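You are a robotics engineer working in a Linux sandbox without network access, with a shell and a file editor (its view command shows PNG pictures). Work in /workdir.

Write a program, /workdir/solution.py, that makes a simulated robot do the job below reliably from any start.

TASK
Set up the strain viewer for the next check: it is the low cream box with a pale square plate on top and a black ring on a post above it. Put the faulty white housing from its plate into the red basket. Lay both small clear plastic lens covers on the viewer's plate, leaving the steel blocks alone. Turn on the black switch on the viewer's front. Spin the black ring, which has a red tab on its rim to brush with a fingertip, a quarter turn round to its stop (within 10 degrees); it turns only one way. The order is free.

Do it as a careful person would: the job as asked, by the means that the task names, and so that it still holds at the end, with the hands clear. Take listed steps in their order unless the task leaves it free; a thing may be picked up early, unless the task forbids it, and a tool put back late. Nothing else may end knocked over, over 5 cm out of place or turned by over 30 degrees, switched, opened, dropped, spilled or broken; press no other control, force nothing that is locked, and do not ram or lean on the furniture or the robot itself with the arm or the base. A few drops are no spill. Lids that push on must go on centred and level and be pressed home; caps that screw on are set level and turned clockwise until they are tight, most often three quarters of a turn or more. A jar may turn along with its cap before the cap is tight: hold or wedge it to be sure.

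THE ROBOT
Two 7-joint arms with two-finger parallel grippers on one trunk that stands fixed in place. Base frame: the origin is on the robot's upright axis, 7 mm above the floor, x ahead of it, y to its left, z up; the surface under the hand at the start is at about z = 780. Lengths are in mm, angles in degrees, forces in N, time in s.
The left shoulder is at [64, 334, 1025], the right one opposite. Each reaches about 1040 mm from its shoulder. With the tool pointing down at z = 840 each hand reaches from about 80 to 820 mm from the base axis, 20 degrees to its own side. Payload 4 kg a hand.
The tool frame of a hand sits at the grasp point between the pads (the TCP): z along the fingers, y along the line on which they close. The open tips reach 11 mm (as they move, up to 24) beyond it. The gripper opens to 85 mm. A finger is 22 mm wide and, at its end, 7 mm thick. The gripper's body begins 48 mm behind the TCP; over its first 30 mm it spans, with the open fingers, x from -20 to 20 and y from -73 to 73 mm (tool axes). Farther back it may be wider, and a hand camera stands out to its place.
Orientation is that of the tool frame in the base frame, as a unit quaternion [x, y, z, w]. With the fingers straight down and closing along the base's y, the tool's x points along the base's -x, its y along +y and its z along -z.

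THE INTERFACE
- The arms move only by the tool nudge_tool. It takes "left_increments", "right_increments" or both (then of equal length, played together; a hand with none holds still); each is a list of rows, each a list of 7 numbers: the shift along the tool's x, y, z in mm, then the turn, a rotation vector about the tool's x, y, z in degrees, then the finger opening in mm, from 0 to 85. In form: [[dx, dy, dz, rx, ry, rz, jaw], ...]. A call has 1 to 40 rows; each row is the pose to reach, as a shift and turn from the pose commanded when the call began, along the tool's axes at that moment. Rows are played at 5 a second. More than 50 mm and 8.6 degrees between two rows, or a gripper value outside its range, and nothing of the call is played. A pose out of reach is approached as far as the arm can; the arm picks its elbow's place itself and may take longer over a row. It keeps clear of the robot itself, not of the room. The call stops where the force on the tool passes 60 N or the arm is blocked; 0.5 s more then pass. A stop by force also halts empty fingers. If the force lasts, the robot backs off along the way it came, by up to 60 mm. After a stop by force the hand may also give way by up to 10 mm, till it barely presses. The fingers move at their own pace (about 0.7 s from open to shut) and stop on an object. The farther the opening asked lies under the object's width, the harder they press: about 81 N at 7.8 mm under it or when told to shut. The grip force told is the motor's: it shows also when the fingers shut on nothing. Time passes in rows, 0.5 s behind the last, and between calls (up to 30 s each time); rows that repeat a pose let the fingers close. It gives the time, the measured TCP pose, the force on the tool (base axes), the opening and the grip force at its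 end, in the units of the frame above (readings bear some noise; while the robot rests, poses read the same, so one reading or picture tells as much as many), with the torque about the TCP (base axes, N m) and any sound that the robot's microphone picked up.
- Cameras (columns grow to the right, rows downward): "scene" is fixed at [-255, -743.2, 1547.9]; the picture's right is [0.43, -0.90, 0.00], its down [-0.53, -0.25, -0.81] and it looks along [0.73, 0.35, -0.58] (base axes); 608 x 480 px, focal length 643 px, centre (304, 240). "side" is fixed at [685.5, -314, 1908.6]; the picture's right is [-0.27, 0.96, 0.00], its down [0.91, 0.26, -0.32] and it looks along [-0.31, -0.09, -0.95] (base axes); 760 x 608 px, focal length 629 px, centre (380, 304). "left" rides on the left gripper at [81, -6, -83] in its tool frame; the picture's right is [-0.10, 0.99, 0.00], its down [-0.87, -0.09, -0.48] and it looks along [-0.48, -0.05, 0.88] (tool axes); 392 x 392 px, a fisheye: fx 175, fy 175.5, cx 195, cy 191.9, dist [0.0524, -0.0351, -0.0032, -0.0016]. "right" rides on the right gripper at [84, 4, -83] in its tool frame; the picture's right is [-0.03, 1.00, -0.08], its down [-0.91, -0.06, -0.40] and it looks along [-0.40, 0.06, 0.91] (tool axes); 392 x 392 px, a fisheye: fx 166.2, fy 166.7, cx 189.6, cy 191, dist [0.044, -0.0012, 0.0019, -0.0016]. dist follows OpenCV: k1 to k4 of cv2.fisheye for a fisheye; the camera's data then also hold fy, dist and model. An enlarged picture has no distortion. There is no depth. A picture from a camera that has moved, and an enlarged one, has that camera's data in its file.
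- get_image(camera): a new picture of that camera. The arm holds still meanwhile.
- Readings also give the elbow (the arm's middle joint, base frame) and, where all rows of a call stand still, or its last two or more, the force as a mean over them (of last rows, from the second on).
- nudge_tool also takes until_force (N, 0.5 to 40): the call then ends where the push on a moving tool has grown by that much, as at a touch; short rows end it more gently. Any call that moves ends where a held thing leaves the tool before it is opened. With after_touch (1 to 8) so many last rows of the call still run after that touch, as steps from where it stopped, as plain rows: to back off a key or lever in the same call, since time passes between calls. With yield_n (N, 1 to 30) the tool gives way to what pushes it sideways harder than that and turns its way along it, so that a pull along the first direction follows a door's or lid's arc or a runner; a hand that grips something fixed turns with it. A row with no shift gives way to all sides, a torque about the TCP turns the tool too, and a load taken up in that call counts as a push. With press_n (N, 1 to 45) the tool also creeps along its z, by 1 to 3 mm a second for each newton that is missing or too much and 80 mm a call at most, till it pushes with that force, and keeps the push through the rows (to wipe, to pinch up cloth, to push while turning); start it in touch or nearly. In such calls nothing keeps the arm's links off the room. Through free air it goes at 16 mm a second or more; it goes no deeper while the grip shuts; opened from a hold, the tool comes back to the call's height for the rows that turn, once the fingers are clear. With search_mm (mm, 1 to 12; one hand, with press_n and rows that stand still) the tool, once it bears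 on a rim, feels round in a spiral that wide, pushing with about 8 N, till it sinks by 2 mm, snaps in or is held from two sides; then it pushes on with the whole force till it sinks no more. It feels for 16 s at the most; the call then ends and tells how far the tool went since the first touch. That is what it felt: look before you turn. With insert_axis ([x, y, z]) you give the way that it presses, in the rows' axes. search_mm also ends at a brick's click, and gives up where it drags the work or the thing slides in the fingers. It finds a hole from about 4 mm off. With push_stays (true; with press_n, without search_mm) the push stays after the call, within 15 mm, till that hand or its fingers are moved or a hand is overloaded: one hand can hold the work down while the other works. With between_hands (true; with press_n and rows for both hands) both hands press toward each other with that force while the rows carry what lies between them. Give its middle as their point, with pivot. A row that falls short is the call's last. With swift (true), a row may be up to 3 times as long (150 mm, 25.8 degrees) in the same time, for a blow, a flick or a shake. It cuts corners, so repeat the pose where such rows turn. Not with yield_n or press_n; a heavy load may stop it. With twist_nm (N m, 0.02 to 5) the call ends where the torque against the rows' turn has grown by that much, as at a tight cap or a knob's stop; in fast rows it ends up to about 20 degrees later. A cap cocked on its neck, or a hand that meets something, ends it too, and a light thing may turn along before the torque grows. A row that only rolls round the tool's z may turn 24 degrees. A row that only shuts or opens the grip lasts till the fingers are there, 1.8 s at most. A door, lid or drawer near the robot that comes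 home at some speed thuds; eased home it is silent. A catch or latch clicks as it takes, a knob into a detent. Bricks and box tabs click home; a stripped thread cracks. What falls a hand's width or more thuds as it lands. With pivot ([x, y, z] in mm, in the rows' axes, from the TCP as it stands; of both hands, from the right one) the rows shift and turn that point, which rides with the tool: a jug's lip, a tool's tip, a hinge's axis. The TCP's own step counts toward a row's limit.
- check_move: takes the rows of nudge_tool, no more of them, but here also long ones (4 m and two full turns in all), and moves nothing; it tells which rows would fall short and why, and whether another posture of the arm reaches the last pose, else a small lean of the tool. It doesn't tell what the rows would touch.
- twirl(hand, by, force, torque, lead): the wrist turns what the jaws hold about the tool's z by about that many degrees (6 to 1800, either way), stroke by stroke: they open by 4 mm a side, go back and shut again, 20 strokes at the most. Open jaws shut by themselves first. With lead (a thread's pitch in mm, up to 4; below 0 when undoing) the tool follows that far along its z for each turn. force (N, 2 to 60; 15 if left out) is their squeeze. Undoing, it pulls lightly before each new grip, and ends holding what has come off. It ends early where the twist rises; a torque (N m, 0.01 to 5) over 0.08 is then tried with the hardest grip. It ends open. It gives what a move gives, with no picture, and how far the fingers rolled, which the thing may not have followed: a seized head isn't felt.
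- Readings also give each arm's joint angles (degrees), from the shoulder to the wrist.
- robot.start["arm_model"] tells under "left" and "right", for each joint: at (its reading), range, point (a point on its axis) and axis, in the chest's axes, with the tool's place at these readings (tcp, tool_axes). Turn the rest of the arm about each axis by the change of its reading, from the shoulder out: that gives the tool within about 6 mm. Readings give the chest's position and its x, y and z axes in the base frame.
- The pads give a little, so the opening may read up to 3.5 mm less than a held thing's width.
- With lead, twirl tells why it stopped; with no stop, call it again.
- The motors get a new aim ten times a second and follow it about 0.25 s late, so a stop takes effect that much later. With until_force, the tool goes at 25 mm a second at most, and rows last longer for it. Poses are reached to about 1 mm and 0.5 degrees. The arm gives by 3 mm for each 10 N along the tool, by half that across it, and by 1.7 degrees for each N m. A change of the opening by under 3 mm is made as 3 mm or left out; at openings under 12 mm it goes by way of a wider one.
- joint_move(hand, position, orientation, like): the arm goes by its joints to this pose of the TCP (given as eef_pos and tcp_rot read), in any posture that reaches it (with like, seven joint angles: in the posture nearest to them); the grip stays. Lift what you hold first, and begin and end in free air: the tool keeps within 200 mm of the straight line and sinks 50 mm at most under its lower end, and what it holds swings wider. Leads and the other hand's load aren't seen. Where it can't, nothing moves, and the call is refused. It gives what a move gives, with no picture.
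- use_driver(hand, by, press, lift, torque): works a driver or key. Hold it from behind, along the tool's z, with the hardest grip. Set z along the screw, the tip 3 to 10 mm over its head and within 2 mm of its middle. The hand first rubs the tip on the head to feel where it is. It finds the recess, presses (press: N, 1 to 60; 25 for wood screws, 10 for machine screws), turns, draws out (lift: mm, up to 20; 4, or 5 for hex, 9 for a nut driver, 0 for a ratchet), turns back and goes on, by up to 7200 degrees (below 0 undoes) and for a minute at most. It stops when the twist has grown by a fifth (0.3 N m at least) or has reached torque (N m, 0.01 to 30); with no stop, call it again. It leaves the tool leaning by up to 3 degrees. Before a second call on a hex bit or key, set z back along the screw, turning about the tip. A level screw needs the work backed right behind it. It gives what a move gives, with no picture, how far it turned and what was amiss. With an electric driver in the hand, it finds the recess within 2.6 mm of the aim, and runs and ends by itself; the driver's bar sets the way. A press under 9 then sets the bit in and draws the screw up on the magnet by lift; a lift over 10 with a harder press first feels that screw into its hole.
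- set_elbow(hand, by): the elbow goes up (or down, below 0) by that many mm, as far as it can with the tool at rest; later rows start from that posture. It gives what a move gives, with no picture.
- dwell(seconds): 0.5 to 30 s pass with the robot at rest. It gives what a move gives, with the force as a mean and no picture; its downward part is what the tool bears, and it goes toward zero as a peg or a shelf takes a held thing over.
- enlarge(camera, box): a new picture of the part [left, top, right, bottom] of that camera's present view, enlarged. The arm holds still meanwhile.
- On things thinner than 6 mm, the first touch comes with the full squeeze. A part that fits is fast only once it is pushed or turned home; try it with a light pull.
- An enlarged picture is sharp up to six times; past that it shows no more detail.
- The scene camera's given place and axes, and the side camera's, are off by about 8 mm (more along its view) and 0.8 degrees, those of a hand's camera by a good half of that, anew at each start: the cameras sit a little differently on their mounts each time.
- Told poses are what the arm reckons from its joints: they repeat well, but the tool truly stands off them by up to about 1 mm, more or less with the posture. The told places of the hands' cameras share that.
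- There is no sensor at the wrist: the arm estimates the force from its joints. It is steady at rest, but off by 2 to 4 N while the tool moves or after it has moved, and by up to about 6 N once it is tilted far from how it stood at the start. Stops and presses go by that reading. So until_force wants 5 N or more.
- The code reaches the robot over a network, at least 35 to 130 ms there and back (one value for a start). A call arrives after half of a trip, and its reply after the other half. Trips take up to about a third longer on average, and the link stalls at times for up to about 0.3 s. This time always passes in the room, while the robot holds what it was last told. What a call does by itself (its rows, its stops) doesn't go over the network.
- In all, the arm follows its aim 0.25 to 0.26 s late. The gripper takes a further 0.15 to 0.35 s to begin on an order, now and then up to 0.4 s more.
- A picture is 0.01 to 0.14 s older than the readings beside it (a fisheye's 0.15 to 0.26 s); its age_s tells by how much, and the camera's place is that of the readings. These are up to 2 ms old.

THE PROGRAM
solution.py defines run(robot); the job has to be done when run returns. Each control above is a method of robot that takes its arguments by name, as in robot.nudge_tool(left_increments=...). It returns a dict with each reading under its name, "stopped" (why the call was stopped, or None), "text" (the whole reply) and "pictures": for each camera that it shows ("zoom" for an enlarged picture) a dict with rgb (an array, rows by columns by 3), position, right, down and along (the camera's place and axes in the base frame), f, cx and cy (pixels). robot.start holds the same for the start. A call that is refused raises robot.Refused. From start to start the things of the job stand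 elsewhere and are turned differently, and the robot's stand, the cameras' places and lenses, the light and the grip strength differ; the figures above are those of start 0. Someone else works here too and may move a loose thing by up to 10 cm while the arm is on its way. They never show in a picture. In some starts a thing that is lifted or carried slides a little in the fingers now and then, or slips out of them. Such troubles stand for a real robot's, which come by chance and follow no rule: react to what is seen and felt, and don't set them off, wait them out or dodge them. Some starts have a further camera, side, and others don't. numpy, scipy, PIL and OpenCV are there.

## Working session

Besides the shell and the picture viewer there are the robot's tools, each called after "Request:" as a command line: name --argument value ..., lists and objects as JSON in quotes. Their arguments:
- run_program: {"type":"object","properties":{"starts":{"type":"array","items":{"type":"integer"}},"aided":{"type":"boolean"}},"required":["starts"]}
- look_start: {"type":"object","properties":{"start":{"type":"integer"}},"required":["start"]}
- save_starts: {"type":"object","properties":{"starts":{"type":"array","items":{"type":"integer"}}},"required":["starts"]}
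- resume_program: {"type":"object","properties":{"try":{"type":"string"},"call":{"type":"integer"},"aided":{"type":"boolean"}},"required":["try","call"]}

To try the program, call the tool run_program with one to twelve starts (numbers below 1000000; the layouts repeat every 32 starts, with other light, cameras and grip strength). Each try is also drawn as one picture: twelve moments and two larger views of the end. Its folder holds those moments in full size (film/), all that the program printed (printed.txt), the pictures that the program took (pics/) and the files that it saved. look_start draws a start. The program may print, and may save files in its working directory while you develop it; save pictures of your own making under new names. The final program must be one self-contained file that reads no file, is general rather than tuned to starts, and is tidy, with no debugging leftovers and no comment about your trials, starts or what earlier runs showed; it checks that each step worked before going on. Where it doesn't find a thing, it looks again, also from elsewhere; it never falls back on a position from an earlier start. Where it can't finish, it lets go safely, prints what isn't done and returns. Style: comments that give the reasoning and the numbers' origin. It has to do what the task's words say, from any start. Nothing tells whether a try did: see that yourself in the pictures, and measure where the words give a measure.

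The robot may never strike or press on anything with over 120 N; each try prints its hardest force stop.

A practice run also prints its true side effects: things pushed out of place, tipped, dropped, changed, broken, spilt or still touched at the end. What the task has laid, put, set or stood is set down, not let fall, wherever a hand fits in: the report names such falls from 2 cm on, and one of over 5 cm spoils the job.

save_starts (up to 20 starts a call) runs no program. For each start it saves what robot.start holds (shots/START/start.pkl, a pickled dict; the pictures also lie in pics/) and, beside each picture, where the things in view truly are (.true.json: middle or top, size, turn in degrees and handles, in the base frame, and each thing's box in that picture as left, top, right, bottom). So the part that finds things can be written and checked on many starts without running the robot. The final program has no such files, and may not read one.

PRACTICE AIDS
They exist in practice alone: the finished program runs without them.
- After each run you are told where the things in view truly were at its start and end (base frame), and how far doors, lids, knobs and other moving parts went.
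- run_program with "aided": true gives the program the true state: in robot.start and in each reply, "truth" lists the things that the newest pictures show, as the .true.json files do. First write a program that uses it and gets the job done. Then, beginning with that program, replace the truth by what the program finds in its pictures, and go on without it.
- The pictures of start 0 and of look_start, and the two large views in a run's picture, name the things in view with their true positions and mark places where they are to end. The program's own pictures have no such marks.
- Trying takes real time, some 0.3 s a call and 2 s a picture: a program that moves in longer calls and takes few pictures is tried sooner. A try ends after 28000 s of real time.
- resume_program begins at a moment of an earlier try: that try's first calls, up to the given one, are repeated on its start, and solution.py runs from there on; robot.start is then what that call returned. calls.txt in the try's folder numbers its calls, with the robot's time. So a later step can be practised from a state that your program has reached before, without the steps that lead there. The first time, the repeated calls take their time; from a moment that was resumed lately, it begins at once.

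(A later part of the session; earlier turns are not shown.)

```bash
cd /workdir/dev && cat src/70_eyes.py
```

```text
# ----------------------------------------------------------------------------------------------
# Looking: which pictures to take, and what to believe.
# ----------------------------------------------------------------------------------------------


class Eyes:
    """Keeps the scene up to date. Nothing here moves an arm."""

    def __init__(self, body):
        self.body, self.scene = body, Scene()
        arms = {arm.hand: arm for arm in body.arms}
        self.cameras = {name: Camera(name, picture, arms.get(name)) for name, picture in body.reading["pictures"].items()}
        self.fixed, self.hand = self.cameras["scene"], None
        self.viewer_sightings = []

    def work_with(self, arm):
        self.hand = self.cameras[arm.hand]

    def views(self, cameras, points, margin, screens=()):
        """Pictures of the points and a margin round them, taken one by one as they are asked for."""
        points = (points[:, None] + margin * np.vstack([np.eye(3), -np.eye(3)])).reshape(-1, 3)
        for camera in cameras:
            if box := camera.box(self.body.reading, points):
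                picture = self.body.enlarge(camera.name, box)
                camera.dazzled |= (picture["rgb"].min(2) > 250).mean() > 0.25
                yield View(camera, picture, self.body.spheres(), screens)

    # ---- the viewer ----

    def viewer_candidates(self, camera):
        """Sweep all that is in the robot's reach, and fit the three likeliest places in closer pictures."""
        middles = [middle for middle in grid((-600, -900), (900, 900), 300) if 200 < np.linalg.norm(middle) < 1150]
        for whole in self.views([camera], apply(camera.now(self.body.reading), corners((-2e3, -2e3, 1e3), (2e3, 2e3, 1e3))), 0):
            tried = []
            for guess in (match.place for match in viewer_matches(whole, middles, 10)):
                if len(tried) < 3 and all(np.linalg.norm(guess.foot - other) > 200 for other in tried):
                    tried.append(guess.foot)
                    for view in self.views([camera], guess.to_base(VIEWER_SHAPE.points), 70):
                        yield ranked(fit_viewer([view], match.place) for match in viewer_matches(view, [guess[:2]], 5)[:10])

    def find_viewer(self):
        for camera in sorted(self.cameras.values(), key=lambda camera: camera is not self.fixed):
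            if best := first_sure(self.viewer_candidates(camera)):
                self.scene.viewer = best.place._replace(pitch=0.0, roll=0.0)
                return True
        return False

    def measure_viewer(self, camera, doubt):
        """Add this camera's sight of the box and the ring to the earlier ones, and solve all of them for
        the viewer's place and the cameras' errors. Returns whether the viewer was seen."""
        viewer, points = self.scene.viewer, VIEWER_SHAPE.points
        views = [view for part in (points[:, 2] <= PLATE_TOP, points[:, 2] > PLATE_TOP)
                 for view in self.views([camera], viewer.to_base(points[part]), doubt)]
        match = views and align_viewer(views, viewer, doubt)
        if not match or match.score < (EXPECTED if camera.dazzled else LIKELY):
            return False
        self.viewer_sightings += sightings(views, VIEWER_SHAPE, match.place, 1.5)
        for noise in (30, 8, 2, 1, 0.5):
            viewer = adjust(self.viewer_sightings, viewer, viewer, (40, 40, 20, 3, 0.03, 0, 0), noise, (self.hand, self.fixed))
        self.scene.viewer = viewer
        return True

    # ---- loose things ----

    def views_of(self, thing, cameras, points, margin):
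        for view in self.views(cameras, points, margin, self.scene.screens(thing)):
            if thing.kind is BASKET:
                view.keep_red_outlines()
            yield view

    def matches_around(self, thing, camera, middle, steps):
        """The thing's best matches within so many of its sweep's steps from the middle."""
        kind, scene = thing.kind, self.scene
        feet = scene.possible_feet(thing, middle + kind.step * grid((-steps, -steps, 0), (steps, steps, 0), 1))
        for view in self.views_of(thing, [camera], feet, 0.8 * kind.shapes[0].size[0]) if len(feet) else ():
            return thing_matches(view, kind, feet, scene.viewer.scale)
        return []

    def find_near(self, thing, camera):
        """Measure a thing, if it is about where it should be. A doubtful match may be just a part of
        it, so then the search is widened by the thing's own size. The fixed camera helps a dazzled one out."""
        def batches():
            for steps in (7, 22):
                yield self.matches_around(thing, camera, thing.place.foot, steps)
                if camera.dazzled and camera is not self.fixed:
                    yield self.matches_around(thing, self.fixed, thing.place.foot, steps)

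        return thing.believe(first_sure(batches()))

    def find_anywhere(self, thing, ruled_out=()):
        """Go over the bench in squares, outward from the thing's last place. The first square alone
        covers the 10 cm by which someone may have moved it."""
        last = (thing.place or self.scene.viewer).foot
        middles = last + 70 * thing.kind.step * np.array(sorted(grid((-4, -4, 0), (4, 4, 0), 1), key=np.linalg.norm))
        squares = [(self.hand, last), *itertools.product([self.fixed], middles), *itertools.product([self.hand], middles[1:])]

        def is_new(match):
            return all(np.linalg.norm(match.place.foot - foot) > 15 for foot in ruled_out)

        found = thing.believe(first_sure(filter(is_new, self.matches_around(thing, *square, 35)) for square in squares))
        if found:     # near a square's border the fit may be off, so it gets a picture of its own
            self.find_near(thing, thing.views[0].camera)
        return found

    def confirm(self, thing):
        """Whether the thing is still at its place. The hand's view, joined to the one that found it,
        also sharpens that place; the fixed camera is too far off for that."""
        kind, place = thing.kind, self.scene.resting(thing, thing.place)
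        for view in self.views_of(thing, [self.hand, self.fixed], place.to_base(thing.shape.points), 25):
            earlier = [old for old in thing.views if old.camera is view.camera]
            match = fit_thing([*earlier, view], kind, thing.shape, place)
            if match.score > EXPECTED:
                return view.camera is self.fixed or thing.believe(match)
        return False

    # ---- controls; a turn is None where it can't be seen from here ----

    def control_place(self, cameras, shape, place_at, slack):
        """The best fit of a part that has place_at(turn), from a little before its start to beyond its stop."""
        guesses = [(shape, place_at(turn)) for turn in range(-20, 111, 3)]
        points = np.vstack([place.to_base(shape.points) for _, place in guesses])

        def fits(view):
            for start in best_matches(view, guesses, grid((-3, -3, -3), (3, 3, 3), 1), 0.8, 3, 2):
                on_its_axis = Place(*place_at(0).foot, *start.place[3:])
                yield verdict(view, shape, fit([view], shape, start.place, slack, 2, on_its_axis), 0.4)

        best = first_sure(map(fits, self.views(cameras, points, 20, [(VIEWER_SHAPE, self.scene.viewer)])))
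        return best and best.place

    def switch_turn(self):
        """Only a view from the front will do: from the side the black paddle's outline hardly changes."""
        viewer = self.scene.viewer
        hub = Place(*viewer.to_base(SWITCH_HUB), viewer.yaw, viewer.scale)
        if not faces_switch(viewer, self.hand.now(self.body.reading)[:3, 3]):
            return None
        place = self.control_place([self.hand], SWITCH_SHAPE, lambda turn: hub._replace(roll=turn - 45), (2, 2, 2, 0, 0, 0, 15))
        return place and place.roll + 45

    def ring_turn(self):
        viewer = self.scene.viewer
        axis = Place(*viewer.to_base(RING_MIDDLE * [1, 1, 0]), viewer.yaw, viewer.scale)
        place = self.control_place([self.hand, self.fixed], TAB_SHAPE, lambda turn: axis._replace(yaw=axis.yaw + turn),
                                   (1, 1, 1, 8, 0, 0, 0))
        if place:
            self.scene.ring_turn = place.yaw - axis.yaw
        return place and self.scene.ring_turn
```

```bash
cd /workdir/dev && sed -n 1,260p src/80_job.py
```

```text
# ----------------------------------------------------------------------------------------------
# The job.
# ----------------------------------------------------------------------------------------------

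SQUEEZE = 4.5     # mm asked under a thing's width: some 30 N, firm for light parts and far from the full 81 N
JAW_PLAYS = (15, 8)     # mm by which the fingers open wider than a thing; the second only where it is cramped
HARDEST_PUSH = 50.0     # N: a control may take 42, and the robot stops at 60
TRAVEL_GAPS = (40, 22, 12)     # tried in turn on ways through free air
CARRY_GAPS = (14, 9)           # the same with a load, which is to stay low
SAG = 10.0        # mm more are kept free under a load, since it may slide down in the fingers

Transfer = namedtuple("Transfer", "cost grip takes")


class Job:
    def __init__(self, body, eyes):
        self.body, self.eyes, self.scene = body, eyes, eyes.scene
        self.arm = self.idle = None
        self.way_out = []     # tool poses that lead from the present stroke back to free air
        self.tried = []       # the last poses of all strokes so far

    # ---- moving ----

    def room(self, target=None, without=None):
        return self.scene.room(self.idle.outline(self.body.reading), target, without)

    def planner(self, room, opening=None, load=NO_LOAD):
        return Planner(self.arm, room, self.body.jaw[self.arm] if opening is None else opening, load, self.tried)

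    def choose_way(self, planner, options):
        """The best option that a way leads to, and that way. With a load the way itself matters, so
        three options are compared with their ways."""
        here, shortlist = self.body.joints(planner.arm), []
        for tool in self.way_out:
            here = planner.arm.follow(here[None], tool[None])[0][0]
        for option in sorted(options, key=lambda o: o.cost + 0.6 * np.abs(o.first - here).max()):
            if len(shortlist) < 6 and all(np.abs(option.first - other.first).max() > 0.25 for other in shortlist):
                shortlist.append(option)
        gaps, toll, rivals = (CARRY_GAPS, self.scene.fall_toll, 3) if len(planner.load) else (TRAVEL_GAPS, None, 1)
        ways = []
        for option in shortlist:
            routes = (planner.route(here, option.first, gap, toll) for gap in gaps)
            if len(ways) < rivals and (route := next(filter(None, routes), None)):
                ways.append((option, route))
        if not ways:
            raise Trouble("the arm finds no free way there")
        return min(ways, key=lambda way: way[0].cost + way[1].cost)

    def travel(self, planner, options):
        """Go to the beginning of one of the options, and return that option. A thing that has just
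        been gripped is only lifted once its way is known."""
        for _ in range(6):
            option, route = self.choose_way(planner, options)
            self.back_out()
            if all(self.swing(planner, *leg) for leg in zip(route.postures, route.postures[1:])):
                self.tried.append(option.stroke.poses[-1])
                return option
        raise Trouble("the arm doesn't take the postures asked")

    def swing(self, planner, start, goal):
        """One leg of a route. joint_move goes straight in joint space as long as the tool neither
        strays nor sinks much, so a leg that would is halved. So is one that it refuses, as it does
        close to things; the short piece that is left is made as a guarded glide. Returns False if
        the arm has picked another posture on the way, from which the route isn't known to be free."""
        arm, t, size = planner.arm, np.linspace(0, 1, 13)[:, None], np.degrees(np.abs(goal - start).max())
        if len(planner.load) and not self.holding():
            raise Trouble("it slipped out of the fingers")
        if np.degrees(np.abs(self.body.joints(arm) - start).max()) > 20:
            return False
        tools = arm.forward(start + t * (goal - start))[0]
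        trail = tools[:, :3, 3]
        stray = np.linalg.norm(trail - trail[0] - t * (trail[-1] - trail[0]), axis=1).max()
        halve, stopped = stray > 120 or trail[[0, -1], 2].min() - trail[:, 2].min() > 30 or size > 95, None
        if not halve:
            try:
                stopped = self.body.go_to(arm, goal)
            except Refusal:
                halve = size > 10
                if not halve:
                    posture, reached = arm.follow(self.body.joints(arm)[None], tools[-1:])
                    if not reached[0] or planner.gaps(posture).min() < min(planner.gaps(goal).min(), 0) - 5:
                        raise
                    stopped = self.body.glide(arm, tools[4::4], 5, 2 * GUARD)
        if stopped:
            raise Trouble(f"the arm was stopped on its way ({stopped})")
        middle = (start + goal) / 2
        return not halve or self.swing(planner, start, middle) and self.swing(planner, middle, goal)

    def stroke(self, poses, step, guard):
        """Make a guarded stroke, and note the way back out. Returns how far from its end it stopped."""
        self.body.glide(self.arm, poses, step, guard)
        apart = np.linalg.norm(np.array(poses)[:, :3, 3] - self.body.tool(self.arm)[:3, 3], axis=1)
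        self.way_out = poses[max(apart.argmin() - 1, 0)::-1]
        return apart[-1]

    def back_out(self):
        """A slip ends a call too, so what is left of the way is tried again."""
        for _ in range(3):
            if not self.way_out or not self.body.glide(self.arm, self.way_out, 12):
                break
            apart = np.linalg.norm(np.array(self.way_out)[:, :3, 3] - self.body.tool(self.arm)[:3, 3], axis=1)
            self.way_out = self.way_out[apart.argmin():]
        self.way_out = []

    def open_to(self, opening):
        if abs(self.body.jaw[self.arm] - opening) > 2:
            self.body.set_jaw(self.arm, opening)

    def look_at(self, points, eyes, earlier):
        """Bring the hand's camera to one of the eye points. It should have the points in plain sight, and
        differ in direction and attitude from the earlier looks (tool poses; this one is added).
        Every look also serves to measure the viewer; returns whether that was seen."""
        self.open_to(WIDE_OPEN)
        planner, target, strokes = self.planner(self.room()), points.mean(0), []
        for eye in eyes:
            alike = sum(np.exp(4 * (unit(eye - target) @ unit((old @ self.arm.camera)[:3, 3] - target) - 1)) for old in earlier)
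            cost = np.linalg.norm(eye - target) / 150 + 3 * alike + 10 * (1 - planner.room.open_to(eye, points).mean())
            strokes += [Stroke([tool], cost + 3 * sum(np.exp(-(degrees_apart(tool, old) / 75) ** 2) for old in earlier))
                        for tool in look_poses(self.arm, eye, target)]
        self.travel(planner, planner.options(strokes, least=20, most=300))
        earlier.append(self.body.tool(self.arm))
        return self.eyes.measure_viewer(self.eyes.hand, self.scene.doubt + 10)

    def park_idle_arm(self):
        """An idle hand that hangs over the work is drawn back to its own shoulder, out of the way
        of the other arm and of the cameras."""
        work, tool = self.scene.viewer.to_base([0, 150, 0]), self.body.tool(self.idle)
        if np.linalg.norm((tool[:3, 3] - work)[:2]) > 600:
            return
        room = self.scene.room(self.arm.outline(self.body.reading))
        planner, strokes = Planner(self.idle, room, self.body.jaw[self.idle]), []
        for angle, roll, rise in itertools.product(range(-60, 61, 20), (-45, 0, 45), (0, 60)):
            spot = [*(self.idle.shoulder + 320 * heading(angle))[:2], tool[2, 3] + rise]
            near = max(800 - np.linalg.norm((spot - work)[:2]), 0)
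            strokes.append(Stroke([pose(spin(EZ, roll) @ tool[:3, :3], spot)], near / 100))
        self.travel(planner, planner.options(strokes, least=30))

    # ---- finding ----

    def survey(self):
        """Find the viewer roughly, then measure it from three sides with the hand's camera. Those
        views also tell how the cameras truly sit, which brings their error down to about 1 mm."""
        scene = self.scene
        for arm, roll in [(None, 0), *itertools.product(self.body.arms[::-1], (50, -100))]:
            if arm:     # a hand may hide the viewer; going up is safe, and rolling sweeps its own camera round
                tool = self.body.tool(arm)
                self.body.glide(arm, [pose(spin(EZ, roll) @ tool[:3, :3], tool[:3, 3] + 60 * EZ)])
            if self.eyes.find_viewer():
                break
        else:
            raise Trouble("the strain viewer isn't in sight")
        self.arm, self.idle = sorted(self.body.arms, key=lambda a: np.linalg.norm(a.shoulder - scene.viewer.foot))
        self.eyes.work_with(self.arm)
        self.attempt("draw back the idle arm", self.park_idle_arm)
        looks, good = [], 0
        while good < 3:
            if len(looks) == 7:
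                raise Trouble("the strain viewer can't be measured")
            middle = scene.viewer.to_base([0, 0, 170])
            good += self.look_at(middle[None], eye_points(middle, (420, 510), (25, 40, 55)), looks)
            scene.doubt = (scene.doubt, 20.0, 10.0, 0.0)[good]
        self.eyes.measure_viewer(self.eyes.fixed, 70)
        # Part of the housing could pass for a cover, so the covers are only sought once it is known.
        for thing in (scene.basket, scene.housing, *scene.covers):
            if thing.kind is not COVER or scene.housing.place:
                self.eyes.find_anywhere(thing)

    def locate(self, thing):
        """Look at a thing from close by. If it isn't where it was, search the bench from there; if it
        stays hidden, look at its last place from other sides, and then at each part of the bench."""
        lookouts = itertools.cycle([(0, 0, PLATE_TOP), (0, 280, 0), (60, -190, 0), (280, 250, 0), (280, -30, 0), (-180, 80, 0)])
        looks, ruled_out, misses = [], [], 0
        while len(looks) < 15:
            if thing.place and (misses < 3 or misses % 3 == 2):
                size, place = thing.shape.size, thing.place
                around = place.to_base(corners(size * [-0.8, -0.8, 0.5], size * [0.8, 0.8, 1]))
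                self.look_at(around, eye_points(place.foot, size[0] + np.array([190, 260, 350]), (45, 58, 72)), looks)
                if self.eyes.find_near(thing, self.eyes.hand):
                    return
                if not self.eyes.hand.dazzled:
                    ruled_out.append(place.foot)
            else:
                middle = self.scene.viewer.to_base(next(lookouts))
                self.look_at(middle + corners((-90, -90, 10), (90, 90, 20)), eye_points(middle, (330, 420), (45, 58, 72, 85)), looks)
            misses = 0 if self.eyes.find_anywhere(thing, ruled_out) else misses + 1
        raise Trouble(f"the {thing.kind.name} isn't to be found")

    # ---- taking and putting ----

    def take_options(self, thing, play):
        """The grips that fit where the thing lies, best first, each with its options."""
        room, support = self.room(target=thing), self.scene.support(thing.place)
        takes = []
        for grip in grips(thing, play):
            strokes = list(landings(thing.place.level @ grip.take, grip.cost))
            if options := self.planner(room, grip.opening, grip.load).options(strokes, support):
                takes.append((grip, options))
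        return sorted(takes, key=lambda take: take[1][0].cost)

    def put_options(self, thing, grip, spots):
        """The less the wrist has to move from where the thing is taken, the shorter the carry."""
        planner, strokes = self.planner(self.room(without=thing), grip.opening, grip.load), []
        wrist = apply(thing.place.level @ grip.take, -self.arm.wrist * EZ)
        for spot, cost in spots:
            end = spot.level @ grip.put
            strokes += landings(end, cost + np.linalg.norm(apply(end, -self.arm.wrist * EZ) - wrist) / 250, (0.2, 0.5, 1))
        tolls = self.scene.fall_toll(np.array([stroke.poses[0] for stroke in strokes]))
        strokes = [stroke._replace(cost=stroke.cost + toll / 2) for stroke, toll in zip(strokes, tolls)]
        return planner.options(strokes, self.scene.support(spots[0][0]), most=30)

    def plan_transfer(self, thing, spots):
        """The grip that best serves both ends, or None. Each way to take the thing is priced with
        the best way to put it down after that."""
        for play in JAW_PLAYS if spots else ():
            transfers = []
            for grip, takes in self.take_options(thing, play):
                if len(transfers) < 6 and (puts := self.put_options(thing, grip, spots)):
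                    postures, costs = np.array([p.first for p in puts]), np.array([p.cost for p in puts])
                    takes = [t._replace(cost=t.cost + (costs + 1.5 * np.abs(postures - t.first).max(1)).min())
                             for t in takes]
                    transfers.append(Transfer(min(t.cost for t in takes), grip, takes))
            if transfers:
                return min(transfers, key=lambda transfer: transfer.cost)
        return None

    def holding(self):
        """Empty fingers reach the opening asked; on a thing they stay some 3 mm wider."""
        return self.body.width(self.arm) > self.body.jaw[self.arm] + 1.2

    def take(self, thing, transfer, trusting):
        """A thing may have been moved while the arm was on its way, so it is looked for again from
        the stroke's beginning. With trusting, only a sighting elsewhere counts against going on."""
        grip, planned = transfer.grip, thing.place
        self.open_to(grip.opening)
        option = self.travel(self.planner(self.room(target=thing)), transfer.takes)
        if not self.eyes.confirm(thing) and not trusting:
            raise Trouble(f"the {thing.kind.name} isn't seen where it was")
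        change = thing.place.level @ np.linalg.inv(planned.level)
        if np.linalg.norm(thing.place.foot - planned.foot) > 5 or degrees_apart(change, np.eye(4)) > 6:
            raise Trouble(f"the {thing.kind.name} has been moved")
        poses = [shifted(p, thing.place.foot - planned.foot) for p in option.stroke.poses]
        if self.stroke(poses, 5, GUARD) > 4:
            raise Trouble(f"the hand met something on its way to the {thing.kind.name}")
        self.body.set_jaw(self.arm, grip.width - SQUEEZE)
        if not self.holding():
            raise Trouble(f"the fingers missed the {thing.kind.name}")
        # It is only to be lifted till it and the hand are clear.
        planner = self.planner(self.room(without=thing), grip.width, grip.load)
        clear = np.minimum(*planner.hand_gaps(np.array(self.way_out))) > 12
        self.way_out = self.way_out[:np.argmax([*clear, True]) + 1]

    def put(self, thing, grip, spots, still_there):
        """Carry the thing to one of spots() and lower it till it touches. still_there() tells, at
        the last moment, whether the place for it is as it was planned."""
        sagging = np.vstack([grip.load, grip.load - SAG * np.append(grip.put[2, :3], 0)])
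        for _ in range(4):
            planner = self.planner(self.room(without=thing), grip.width, sagging)
            option = self.travel(planner, self.put_options(thing, grip, spots()))
            if still_there():
                break
```

```bash
cd /workdir/dev && sed -n 260,500p src/80_job.py
```

```text
                break
        else:
            raise Trouble(f"the place for the {thing.kind.name} can't be made out")
        # The arm gives 2.4 mm before the guard trips; the rest of the 5 mm allows for the cameras' error.
        *approach, end = option.stroke.poses
        self.stroke([*approach, shifted(end, -5 * EZ)], 4, GUARD)
        # A thing that has slid down in the fingers touches early, by its own height at the most.
        early = self.body.tool(self.arm)[2, 3] - end[2, 3]
        if self.holding() and early > grip.laid.size[2] + 5:
            raise Trouble(f"the {thing.kind.name} met something on its way down")
        if early > 4:
            self.lower(early + 5)

    def lower(self, depth):
        """Straight down, till what is held bears on something."""
        if self.holding():
            tool = self.body.tool(self.arm)
            self.way_out = [tool, *self.way_out]
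            self.body.glide(self.arm, [shifted(tool, -depth * EZ)], 4, GUARD)

    def let_go(self, thing, grip):
        """Open, note where the thing must be now, and leave."""
        frame = self.body.tool(self.arm) @ np.linalg.inv(grip.put)
        yaw = np.degrees(np.arctan2(frame[1, 0], frame[0, 0]))
        thing.moved_to(self.scene.resting(thing, Place(*frame[:3, 3], yaw, thing.place.scale)))
        thing.shape, thing.fallen = grip.laid, not self.holding()
        self.body.set_jaw(self.arm, grip.opening)
        self.back_out()

    def carry(self, thing, transfer, spots, still_there, trusting):
        """Whatever goes wrong, this ends with an empty hand in free air. A thing that can't be
        delivered is put back, or failing that set down where it is."""
        grip = transfer.grip
        try:
            self.take(thing, transfer, trusting)
        except Trouble:
            self.open_to(grip.opening)
            self.back_out()
            raise
        try:
            self.put(thing, grip, spots, still_there)
        except Trouble:
            put_back = partial(self.put, thing, grip, lambda: [(thing.place, 0.0)], lambda: True)
            if self.holding() and not self.attempt(f"put the {thing.kind.name} back", put_back):
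                self.lower(400)
            raise
        finally:
            self.let_go(thing, grip)

    def plan_push(self, thing):
        """Ways to slide a thing that no grip fits, and where it gets to: the nearest place at which
        several grips fit, or else the one with the most grips, the most room and the least reach."""
        place, pushes, barred = thing.place, [], set()
        planner, touching = self.planner(self.room(target=thing), 0), (*self.scene.support(place), "target")
        skews = (0, -10, 10, -20, 20, -32, 32, -45, 45)     # the pads' friction carries up to about 45 degrees
        for distance, skew, side in itertools.product((30, 55, 80, 110, 140), skews, (0, 90, 180, 270)):
            steps = [place.moved(t * distance * heading(place.yaw + side + skew)) for t in (0.3, 0.65, 1)]
            free = (skew, side) not in barred and all(self.scene.is_free(thing, step, -2) for step in steps)
            options = free and planner.options(list(push_strokes(thing, side, skew, distance)), touching, least=0)
            if not options:
                barred.add((skew, side))
                continue
            thing.place = goal = steps[-1]
            fitting = len(self.take_options(thing, JAW_PLAYS[0]))
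            thing.place = place
            if fitting >= 6:
                return options, goal
            room = planner.room.gap(goal.foot[None, None] + 30 * EZ, np.zeros(1), touching)[0]
            pushes.append((100 * fitting + 4 * room - np.linalg.norm(goal.foot - self.arm.shoulder), options, goal))
        if not pushes:
            raise Trouble(f"the hand can't get at the {thing.kind.name}")
        return max(pushes, key=lambda push: push[0])[1:]

    def push(self, thing, options, goal):
        planned = thing.place
        self.open_to(0)
        poses = self.travel(self.planner(self.room(target=thing)), options).stroke.poses
        if self.eyes.confirm(thing) and np.linalg.norm(thing.place.foot - planned.foot) > 5:
            raise Trouble(f"the {thing.kind.name} has been moved")
        if self.stroke(poses[:-2], 4, GUARD) < 4:
            self.way_out = poses[-2:]
        thing.moved_to(goal)
        self.back_out()

    def bring(self, thing, arrived, spots, still_there=lambda: True):
        """Get a thing to its place, and see it there. If no one grip serves both ends, it is put
        down in the open and taken anew; if no grip fits at all, it is first slid clear. A thing that
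        has merely fallen into its place is taken up again and set down, if a grip fits."""
        if thing.place and not thing.fallen and self.eyes.confirm(thing) and arrived():
            return
        last_seen = None
        for _ in range(8):
            self.locate(thing)
            transfer = (thing.fallen or not arrived()) and self.plan_transfer(thing, spots())
            if arrived() and not transfer:
                return
            # Seen twice at one place, it is there, even if the flat view from the grip doesn't show it.
            trusting = last_seen is not None and np.linalg.norm(thing.place.foot - last_seen) < 3
            last_seen = thing.place.foot
            in_the_open = self.scene.open_spots(thing)
            if transfer:
                move = partial(self.carry, thing, transfer, spots, still_there, trusting)
            elif transfer := self.plan_transfer(thing, in_the_open):
                move = partial(self.carry, thing, transfer, lambda: in_the_open, lambda: True, trusting)
            else:
                move = partial(self.push, thing, *self.plan_push(thing))
            try:
                move()
            except Trouble as trouble:
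                print(f"Trying again: {trouble}.")
        raise Trouble(f"the {thing.kind.name} didn't get there in eight tries")

    # ---- the steps ----

    def bin_housing(self):
        scene = self.scene

        def basket_seen():
            return scene.basket.place and self.eyes.confirm(scene.basket) or self.eyes.find_anywhere(scene.basket)

        def basket_unmoved():
            """If it is seen nowhere, it is the hand over it that hides it."""
            before = scene.basket.place
            basket_seen()
            return np.abs(np.abs(before.to_model(scene.basket.place.to_base(100 * EX))) - 100 * EX).max() < 6

        if not basket_seen():
            self.locate(scene.basket)
        self.bring(scene.housing, lambda: scene.in_basket(scene.housing.place), scene.basket_spots, basket_unmoved)

    def lay_cover(self, cover):
        self.bring(cover, lambda: self.scene.on_plate(cover.place) and not cover.on_edge, self.scene.plate_spots)

    def press_along(self, poses):
        """Follow an arc whose last two poses lie at and beyond a stop. A control may be stiff, and the
        arm and the finger give, so the aim is put ahead by as much as the pad lags until it gets on.
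        The stop is felt as a push clearly harder than any on the way."""
        body, arm = self.body, self.arm
        goals, at_rest = np.array(poses)[:, :3, 3], body.force(arm)
        index, lead, hardest = 0, np.zeros(3), 0.0
        for _ in range(80):
            stopped = body.glide(arm, [shifted(poses[index], lead)], 4)
            push, tool = at_rest - body.force(arm), body.tool(arm)
            if index < len(poses) - 2:
                hardest = max(hardest, np.linalg.norm(push))
            if stopped or np.linalg.norm(push) > min(GUARD + 1.2 * hardest, HARDEST_PUSH):
                return
            pad = tool[:3, 3] - (body.width(arm) - body.jaw[arm]) * np.sign(push @ tool[:3, 1]) * tool[:3, 1]
            apart = np.linalg.norm(goals - pad, axis=1)
            if apart[index] > 2.2 and apart.argmin() <= index:
                lead += min(apart[index], 3.0) * unit(goals[index] - pad)
                continue
            index = max(index, apart.argmin()) + 1
            if index == len(poses):
                return
            # Only the level part of the push is kept; an upward one would lift the finger off.
            way = unit((goals[index] - goals[index - 1]) * [1, 1, 0])
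            lead = way * max((body.aim[arm][:3, 3] - pad) @ way, 0)

    def work_control(self, read_turn, strokes, opening, touching):
        """Push the switch or the ring round until it is seen at its stop, at 90 degrees. A stroke aims
        a little beyond the stop, and further at each try."""
        for beyond in (0, 6, 12, 18):
            turn = read_turn()
            if turn > 85:
                return
            self.open_to(opening)
            planner = self.planner(self.room())
            poses = self.travel(planner, planner.options(list(strokes(turn, beyond)), touching)).stroke.poses
            if self.stroke(poses[:2], 5, GUARD) < 4:
                self.way_out = poses[-2:]
                self.press_along(poses[2:-2])
                # Where it got stuck, the finger leaves from there.
                short = self.body.tool(self.arm)[:3, 3] - poses[-3][:3, 3]
                self.way_out = [shifted(p, short) for p in poses[-2:]]
            self.back_out()
        if read_turn() < 82:
            raise Trouble("it doesn't get to its stop")

    def see_turn(self, read, target, eyes):
        """A control's turn as seen from here, or else from places with a better view."""
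        looks = []
        while (turn := read()) is None:
            if len(looks) == 4:
                raise Trouble("it can't be made out")
            self.look_at(target[None], eyes, looks)
        return turn

    def switch_on(self):
        scene = self.scene
        in_front = scene.viewer.to_base(SWITCH_HUB - 25 * EX)
        eyes = [eye for eye in eye_points(in_front, (190, 250, 320, 400), (20, 30, 40, 48)) if faces_switch(scene.viewer, eye)]
        self.work_control(partial(self.see_turn, self.eyes.switch_turn, in_front, eyes),
                          lambda turn, beyond: switch_strokes(scene.viewer, turn, 25 + beyond), SWITCH_OPENING, ("switch",))

    def spin_ring(self):
        scene = self.scene
        above = scene.viewer.to_base([0, 0, TAB_TOP])
        self.work_control(partial(self.see_turn, self.eyes.ring_turn, above, eye_points(above, (250, 320), (35, 50, 65))),
                          lambda turn, beyond: ring_strokes(scene.viewer, turn, 5 + beyond / 2), 0, ("tab",))

    def withdraw(self):
        """Leave the hand high and back from the viewer."""
        middle = self.scene.viewer.to_base([0, 0, 170])
        self.look_at(middle[None], eye_points(middle, (470, 550), (40, 55)), [])

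    def attempt(self, what, step):
        try:
            step()
            return True
        except Trouble as trouble:
            print(f"Could not {what}: {trouble}.")
            self.back_out()
            return False

    def run(self):
        """The housing leaves the plate first, to make room. The lamp comes last, since the covers are
        found by their look on the unlit plate. Each step begins by looking whether it is done, so a
        second round both checks that the first still holds and makes up for what failed."""
        first, second = self.scene.covers
        moves = {"put the faulty housing into the basket": self.bin_housing,
                 "lay one lens cover on the plate": partial(self.lay_cover, first),
                 "lay the other lens cover on the plate": partial(self.lay_cover, second)}
        controls = {"spin the ring to its stop": self.spin_ring, "turn on the switch": self.switch_on}
        done = dict.fromkeys([*moves, *controls], False)
        if self.attempt("survey the bench", self.survey):
            for steps in (moves, moves, controls, controls):
                done.update({what: self.attempt(what, step) for what, step in steps.items()})
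            self.attempt("draw back the hand", self.withdraw)
        undone = [what for what in done if not done[what]]
        print("Not done: " + "; ".join(undone) + "." if undone else "The strain viewer is set up.")


def run(robot):
    body = Body(robot)
    Job(body, Eyes(body)).run()
```

```bash
cd /workdir && ls runs | tail -30; cat dev/dbg.py; cat dev/ck.sh; sed -n 1,200p runs/029_start213/trace.txt | cut -c1-170 | head -150
```

```text
024_start156
024_start157
024_start158
024_start159
027_start143
027_start203
027_start206
027_start209
027_start214
027_start222
028_start200
028_start201
028_start202
028_start204
028_start205
028_start208
028_start210
028_start211
029_start212
029_start213
029_start219
029_start224
029_start225
029_start226
029_start227
029_start228
029_start229
029_start230
029_start231
029_start239


# ---- development tracing ----
import pickle, time
def run(robot):
    np.set_printoptions(precision=1,suppress=True,linewidth=200)
    body=Body(robot); eyes=Eyes(body); job=Job(body,eyes); sc=eyes.scene; LOG=[]; out=open('trace.txt','w'); G=globals()
    T={t['name']:t for t in robot.start.get('truth',[])}
    def say(*a): print(f"{body.reading['time']:.0f} #{len(LOG)-1}",*a,file=out,flush=True)
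    class R:
        Refused=robot.Refused
        def __getattr__(s,n): return getattr(robot,n)
        def enlarge(s,camera,box):
            r=robot.enlarge(camera=camera,box=box); T.update({t['name']:t for t in r.get('truth',[])})
            LOG.append(dict(cam=camera,label='x',box=box,T=dict(T),reading={k:v for k,v in body.reading.items() if k not in('pictures','truth','text','arm_model')},pic={k:v for k,v in r['pictures']['zoom'].items() if k!='rgb'},
              err={k:c.error.copy() for k,c in eyes.cameras.items()},viewer=sc.viewer and tuple(sc.viewer),things=[(t.place and tuple(t.place),t.kind.shapes.index(t.shape)) for t in (sc.basket,sc.housing,*sc.covers)]))
            return r
    body.robot=R(); send=body.send
    def logged(c,**a):
        q0=body.reading
        try: r=send(c,**a)
        except Refusal as e: say('refused',c,str(e)[:150]); raise
        if c=='dwell': return r
        Q=body.reading; H=a.get('hand') or [k for k in a if 'incr' in k][0].split('_')[0]
        dq=np.abs(np.array(a['like'])-Q[H+'_joint angles']).max() if 'like' in a else 0
        snd=[l for l in Q['text'].split('\n') if 'sound' in l or 'out of reach' in l]
        if r or dq>8 or snd or np.linalg.norm(Q[H+'_ft_force'])>9: say('  !',c,r and r[:90],'F',Q[H+'_ft_force'],'w',Q[H+'_width'],'dq',round(dq),snd)
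        if dq>14: say('  like',np.round(a['like']).astype(int),'got',np.round(Q[H+'_joint angles']).astype(int),'from',np.round(q0[H+'_joint angles']).astype(int))
        return r
    body.send=logged
    SH=[*HOUSING.shapes,*COVER.shapes,BASKET_SHAPE,VIEWER_SHAPE,TAB_SHAPE,SWITCH_SHAPE]
    S=[]; fs=first_sure
    def fs2(batches,least=LIKELY):
        def each():
            for b in batches:
                b=ranked(b)
                if b: S.append(round(float(b[0].score),2)); LOG[-1]['best']=(b[0].score,SH.index(b[0].shape),tuple(b[0].place))
                yield b
        return fs(each(),least)
    G['first_sure']=fs2
    av=align_viewer
    def av2(*a):
        m=av(*a); S.append(round(float(m.score),2)); return m
    G['align_viewer']=av2
    ft=fit_thing; FT=[]
    def ft2(*a):
        m=ft(*a); FT.append(round(float(m.score),2)); LOG[-1]['best']=(m.score,SH.index(m.shape),tuple(m.place)); return m
    G['fit_thing']=ft2
    def err(t):
        if not t.place: return ''
        s=f"{t.kind.name[:4]} at {sc.viewer.to_model(t.place.foot)} yaw {(t.place.yaw-sc.viewer.yaw)%360:.0f} sh {t.kind.shapes.index(t.shape)}"
        C=[d for n,d in T.items() if t.kind.name in n]
        if C:
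            d=min(C,key=lambda d:np.linalg.norm(t.place.foot[:2]-d['centre'][:2])); p=t.kind.period
            s+=f" ERR {t.place.foot-[*d['centre'][:2],d['foot_top_z'][0]]} {(t.place.yaw-d['yaw']+p/2)%p-p/2:.1f} tilt {d['tilt']}"
        return s
    def verr():
        v=sc.viewer
        if not v or 'reject basket' not in T: return ''
        st=T['strain viewer stage']; return f"ERR {v.to_base([0,0,92])-st['top']} {(v.yaw-st['yaw']+90)%360-180:.1f} {v.scale-T['reject basket']['size'][0]/236:.3f}"
    def wrap(o,name,info):
        f=getattr(o,name)
        def g(*a):
            i,j=len(S),len(FT); t0=time.process_time(); r=f(*a); Z=S[i:]; say(name,info(r,*a),(Z if len(Z)<6 else f'{len(Z)} tiles {sorted(Z)[::-1][:4]}') or FT[j:] or '',f'cpu {time.process_time()-t0:.0f}'); return r
        setattr(o,name,g)
    for n in('find_near','find_anywhere','confirm'): wrap(eyes,n,lambda r,t,*a:f'{r} {err(t)}')
    wrap(eyes,'find_viewer',lambda r:f'{r} {verr()}')
    wrap(eyes,'measure_viewer',lambda r,c,d:f'{r} {c.name} {np.array(sc.viewer[:4])} {sc.viewer.scale:.3f} {verr()} cam {c.error}')
    for n in('switch_turn','ring_turn'): wrap(eyes,n,lambda r:f"{r and round(r,1)} true {[T[k]['now'] for k in T if 'now' in T[k]]}")
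    wrap(job,'plan_transfer',lambda r,t,s:r and f'{r.cost:.1f} tilt {np.degrees(np.arccos(-r.grip.take[2,2])):.0f} w {r.grip.width:.0f}')
    wrap(job,'plan_push',lambda r,t:sc.viewer.to_model(r[1].foot))
    wrap(job,'stroke',lambda r,*a:f'{r:.1f}')
    wrap(body,'set_jaw',lambda r,arm,o:f'{o:.1f} {body.width(arm)}')
    try: job.run()
    finally: pickle.dump(dict(log=LOG,start={k:v for k,v in robot.start.items()}),open('log.pkl','wb')); out.close()
#!/bin/bash
# anomalies in the traces of a run
for d in /workdir/runs/$1*; do echo "== $(basename $d)"; grep -E "refused|  !" $d/trace.txt | grep -v -E "nudge_tool None F|stopped in row (9|10|11) " | cut -c1-170 | head -${2:-8}; grep -E "find_viewer|plan_push|find_anywhere False|_turn" $d/trace.txt | cut -d' ' -f3- | sed 's/ true \[\]//; s/ cpu.*//; s/find_viewer True//' | tr '\n' ';' | cut -c1-420; echo; done
0 #1 find_viewer True  [0.59] cpu 9
12 #3 measure_viewer True right [ 528.  -517.   870.5    1.9] 1.064  cam [ 0.   0.   0.   0.2 -0.  -0.3] [0.63] cpu 1
20 #3   ! joint_move None F [2.4, -1.0, 1.4] w 85.3 dq 10 []
25 #5 measure_viewer True right [ 530.2 -517.4  868.6    1.5] 1.066  cam [ 0.6 -0.2  1.6  0.3 -0.4 -0.1] [0.7] cpu 1
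44 #7 measure_viewer True right [ 526.2 -515.4  873.3    1.6] 1.058  cam [ 4.   1.9  1.9  0.3 -0.4 -0.1] [0.65] cpu 1
44 #9 measure_viewer True scene [ 526.2 -515.4  871.7    1.5] 1.068  cam [-0.8 -6.6  8.8  0.  -0.4  0.7] [0.76] cpu 1
44 #26 find_near True bask at [-78.4 347.1  -0. ] yaw 169 sh 0 [0.71] cpu 0
44 #26 find_anywhere True bask at [-78.4 347.1  -0. ] yaw 169 sh 0 [0.06, 0.43, 0.71] cpu 3
44 #28 find_near True hous at [27.1 19.9 91.9] yaw 221 sh 1 [0.56] cpu 0
44 #28 find_anywhere True hous at [27.1 19.9 91.9] yaw 221 sh 1 [0.7, 0.56] cpu 2
44 #34 find_near True lens at [273.3  -2.9   0. ] yaw 128 sh 0 [0.66] cpu 0
44 #34 find_anywhere True lens at [273.3  -2.9   0. ] yaw 128 sh 0 6 tiles [0.69, 0.66, 0.15, 0.12] cpu 5
44 #68 find_near True lens at [-220.5 -233.8    0. ] yaw 52 sh 0 [0.52] cpu 0
44 #68 find_anywhere True lens at [-220.5 -233.8    0. ] yaw 52 sh 0 27 tiles [0.52, 0.5, 0.35, 0.21] cpu 22
44 #69 confirm True bask at [-77.8 347.4  -0.1] yaw 169 sh 0 [0.45] cpu 0
44 #70 confirm True hous at [27.2 19.8 91.9] yaw 221 sh 1 [0.56] cpu 0
86 #71 measure_viewer True right [ 526.1 -515.4  871.6    1.5] 1.069  cam [ 4.2  3.2 -2.   0.3 -0.4 -0.1] [0.61] cpu 0
86 #73 find_near True hous at [26.8 19.4 92. ] yaw 222 sh 1 [0.46, 0.5] cpu 2
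86 #73 plan_transfer 11.3 tilt 30 w 51  cpu 5
95 #73 set_jaw 78.0 78.3  cpu 0
104 #74 confirm True hous at [26.9 19.5 92.1] yaw 222 sh 1 [0.54] cpu 0
109 #74 stroke 0.5  cpu 0
112 #74 set_jaw 46.8 56.4  cpu 0
136 #75 confirm True bask at [-77.4 347.5  -1.2] yaw 169 sh 0 [0.31] cpu 0
139 #75   ! nudge_tool stopped in row 10 (right hand): the force on the tool changed by as much as was asked; the F [2.1, -2.8, 3.1] w 55.9 dq 0 []
139 #75 stroke 4.6  cpu 0
141 #75 set_jaw 78.0 78.0  cpu 0
144 #75 set_jaw 85.0 85.3  cpu 0
148 #75 measure_viewer False right [ 526.1 -515.4  871.6    1.5] 1.069  cam [ 4.2  3.2 -2.   0.3 -0.4 -0.1]  cpu 0
148 #77 find_near True hous at [-78.7 345.8   4.2] yaw 81 sh 1 [0.44, 0.57] cpu 2
148 #78 confirm True lens at [273.1  -3.    0.1] yaw 128 sh 0 [0.69] cpu 0
154 #79 measure_viewer False right [ 526.1 -515.4  871.6    1.5] 1.069  cam [ 4.2  3.2 -2.   0.3 -0.4 -0.1] [0.0] cpu 0
154 #80 find_near True lens at [273.3  -3.1   0.2] yaw 128 sh 0 [0.79] cpu 0
154 #80 plan_transfer 6.5 tilt 37 w 38  cpu 5
162 #80 set_jaw 53.0 53.2  cpu 0
171 #81 confirm True lens at [273.2  -3.1   0.4] yaw 128 sh 0 [0.74] cpu 0
176 #81 stroke 0.5  cpu 0
178 #81 set_jaw 33.5 36.5  cpu 0
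193 #81   ! nudge_tool stopped in row 10 (right hand): the force on the tool changed by as much as was asked; the F [-0.4, 2.8, 3.6] w 36.5 dq 0 []
193 #81 stroke 5.7  cpu 0
196 #81 set_jaw 53.0 53.2  cpu 0
199 #81 set_jaw 85.0 85.3  cpu 0
207 #83 measure_viewer True right [ 526.2 -515.4  871.6    1.5] 1.069  cam [ 4.2  3.1 -2.2  0.3 -0.4 -0.1] [0.74] cpu 1
207 #84 find_near True lens at [28.6 29.1 92. ] yaw 90 sh 0 [0.76] cpu 0
207 #86 confirm False lens at [-220.2 -233.6    0.1] yaw 52 sh 0 [0.01, 0.01] cpu 0
213 #87 measure_viewer False right [ 526.2 -515.4  871.6    1.5] 1.069  cam [ 4.2  3.1 -2.2  0.3 -0.4 -0.1] [0.0] cpu 0
213 #89 find_near False lens at [-220.2 -233.6    0.1] yaw 52 sh 0 [0.33, 0.36] cpu 1
213 #113 find_anywhere False lens at [-220.2 -233.6    0.1] yaw 52 sh 0 22 tiles [0.22, 0.19, 0.17, 0.17] cpu 19
240 #115 measure_viewer True right [ 526.2 -515.4  871.5    1.5] 1.069  cam [ 4.3  3.1 -2.2  0.3 -0.4 -0.1] [0.55] cpu 0
240 #116 find_near True lens at [-220.6 -234.2    0.1] yaw 52 sh 0 [0.59] cpu 0
240 #116 plan_transfer 7.0 tilt 37 w 38  cpu 16
260 #116 set_jaw 53.1 53.2  cpu 0
270 #117 confirm True lens at [-219.5 -234.3   -0.7] yaw 52 sh 0 [0.56] cpu 0
275 #117 stroke 0.3  cpu 0
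277 #117 set_jaw 33.6 36.5  cpu 0
290 #117   ! nudge_tool stopped in row 10 (right hand): the force on the tool changed by as much as was asked; the F [4.0, -2.0, 2.0] w 36.5 dq 0 []
290 #117 stroke 4.3  cpu 0
292 #117 set_jaw 53.1 53.7  cpu 0
296 #117 set_jaw 85.0 85.3  cpu 0
303 #119 measure_viewer True right [ 526.2 -515.4  871.5    1.5] 1.069  cam [ 4.3  3.1 -2.3  0.3 -0.4 -0.1] [0.72] cpu 1
303 #120 find_near True lens at [-30.1 -29.8  92.2] yaw 60 sh 0 [0.58] cpu 0
303 #121 confirm True bask at [-76.8 347.9  -1.1] yaw 169 sh 0 [0.56] cpu 0
303 #123 confirm False hous at [-78.9 345.5   4.3] yaw 81 sh 1 [0.22, 0.0] cpu 0
310 #124 measure_viewer False right [ 526.2 -515.4  871.5    1.5] 1.069  cam [ 4.3  3.1 -2.3  0.3 -0.4 -0.1] [0.0] cpu 0
310 #125 find_near True hous at [-78.9 345.8   4. ] yaw 81 sh 1 [0.49] cpu 1
310 #126 confirm True lens at [28.6 29.1 92.1] yaw 90 sh 0 [0.71] cpu 0
310 #127 confirm True lens at [-30.1 -29.8  92.2] yaw 60 sh 0 [0.36] cpu 0
310 #128 ring_turn 0.4 true [] [0.81] cpu 0
314 #128 set_jaw 0.0 0.0  cpu 0
321 #128 stroke 1.1  cpu 0
337 #129 ring_turn 90.1 true [] [0.77] cpu 0
337 #129 switch_turn None true []  cpu 0
340 #129 set_jaw 85.0 85.3  cpu 0
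345 #130 measure_viewer True right [ 526.2 -515.4  871.4    1.5] 1.069  cam [ 4.2  3.  -2.3  0.3 -0.4 -0.1] [0.72] cpu 0
345 #131 switch_turn 0.0 true [] [0.77] cpu 0
348 #131 set_jaw 50.0 50.0  cpu 0
355 #131 stroke 1.2  cpu 0
363 #131   ! nudge_tool None F [-1.5, 10.8, 8.9] w 50.8 dq 0 []
363 #131   ! nudge_tool None F [-1.9, 15.3, 11.3] w 51.3 dq 0 []
366 #132 switch_turn 90.1 true [] [0.77] cpu 0
366 #133 ring_turn 90.1 true [] [0.66] cpu 0
366 #134 switch_turn 90.1 true [] [0.78] cpu 0
369 #134 set_jaw 85.0 85.3  cpu 0
374 #136 measure_viewer True right [ 526.2 -515.4  871.4    1.5] 1.069  cam [ 4.1  3.1 -2.3  0.3 -0.4 -0.1] [0.71] cpu 1
```

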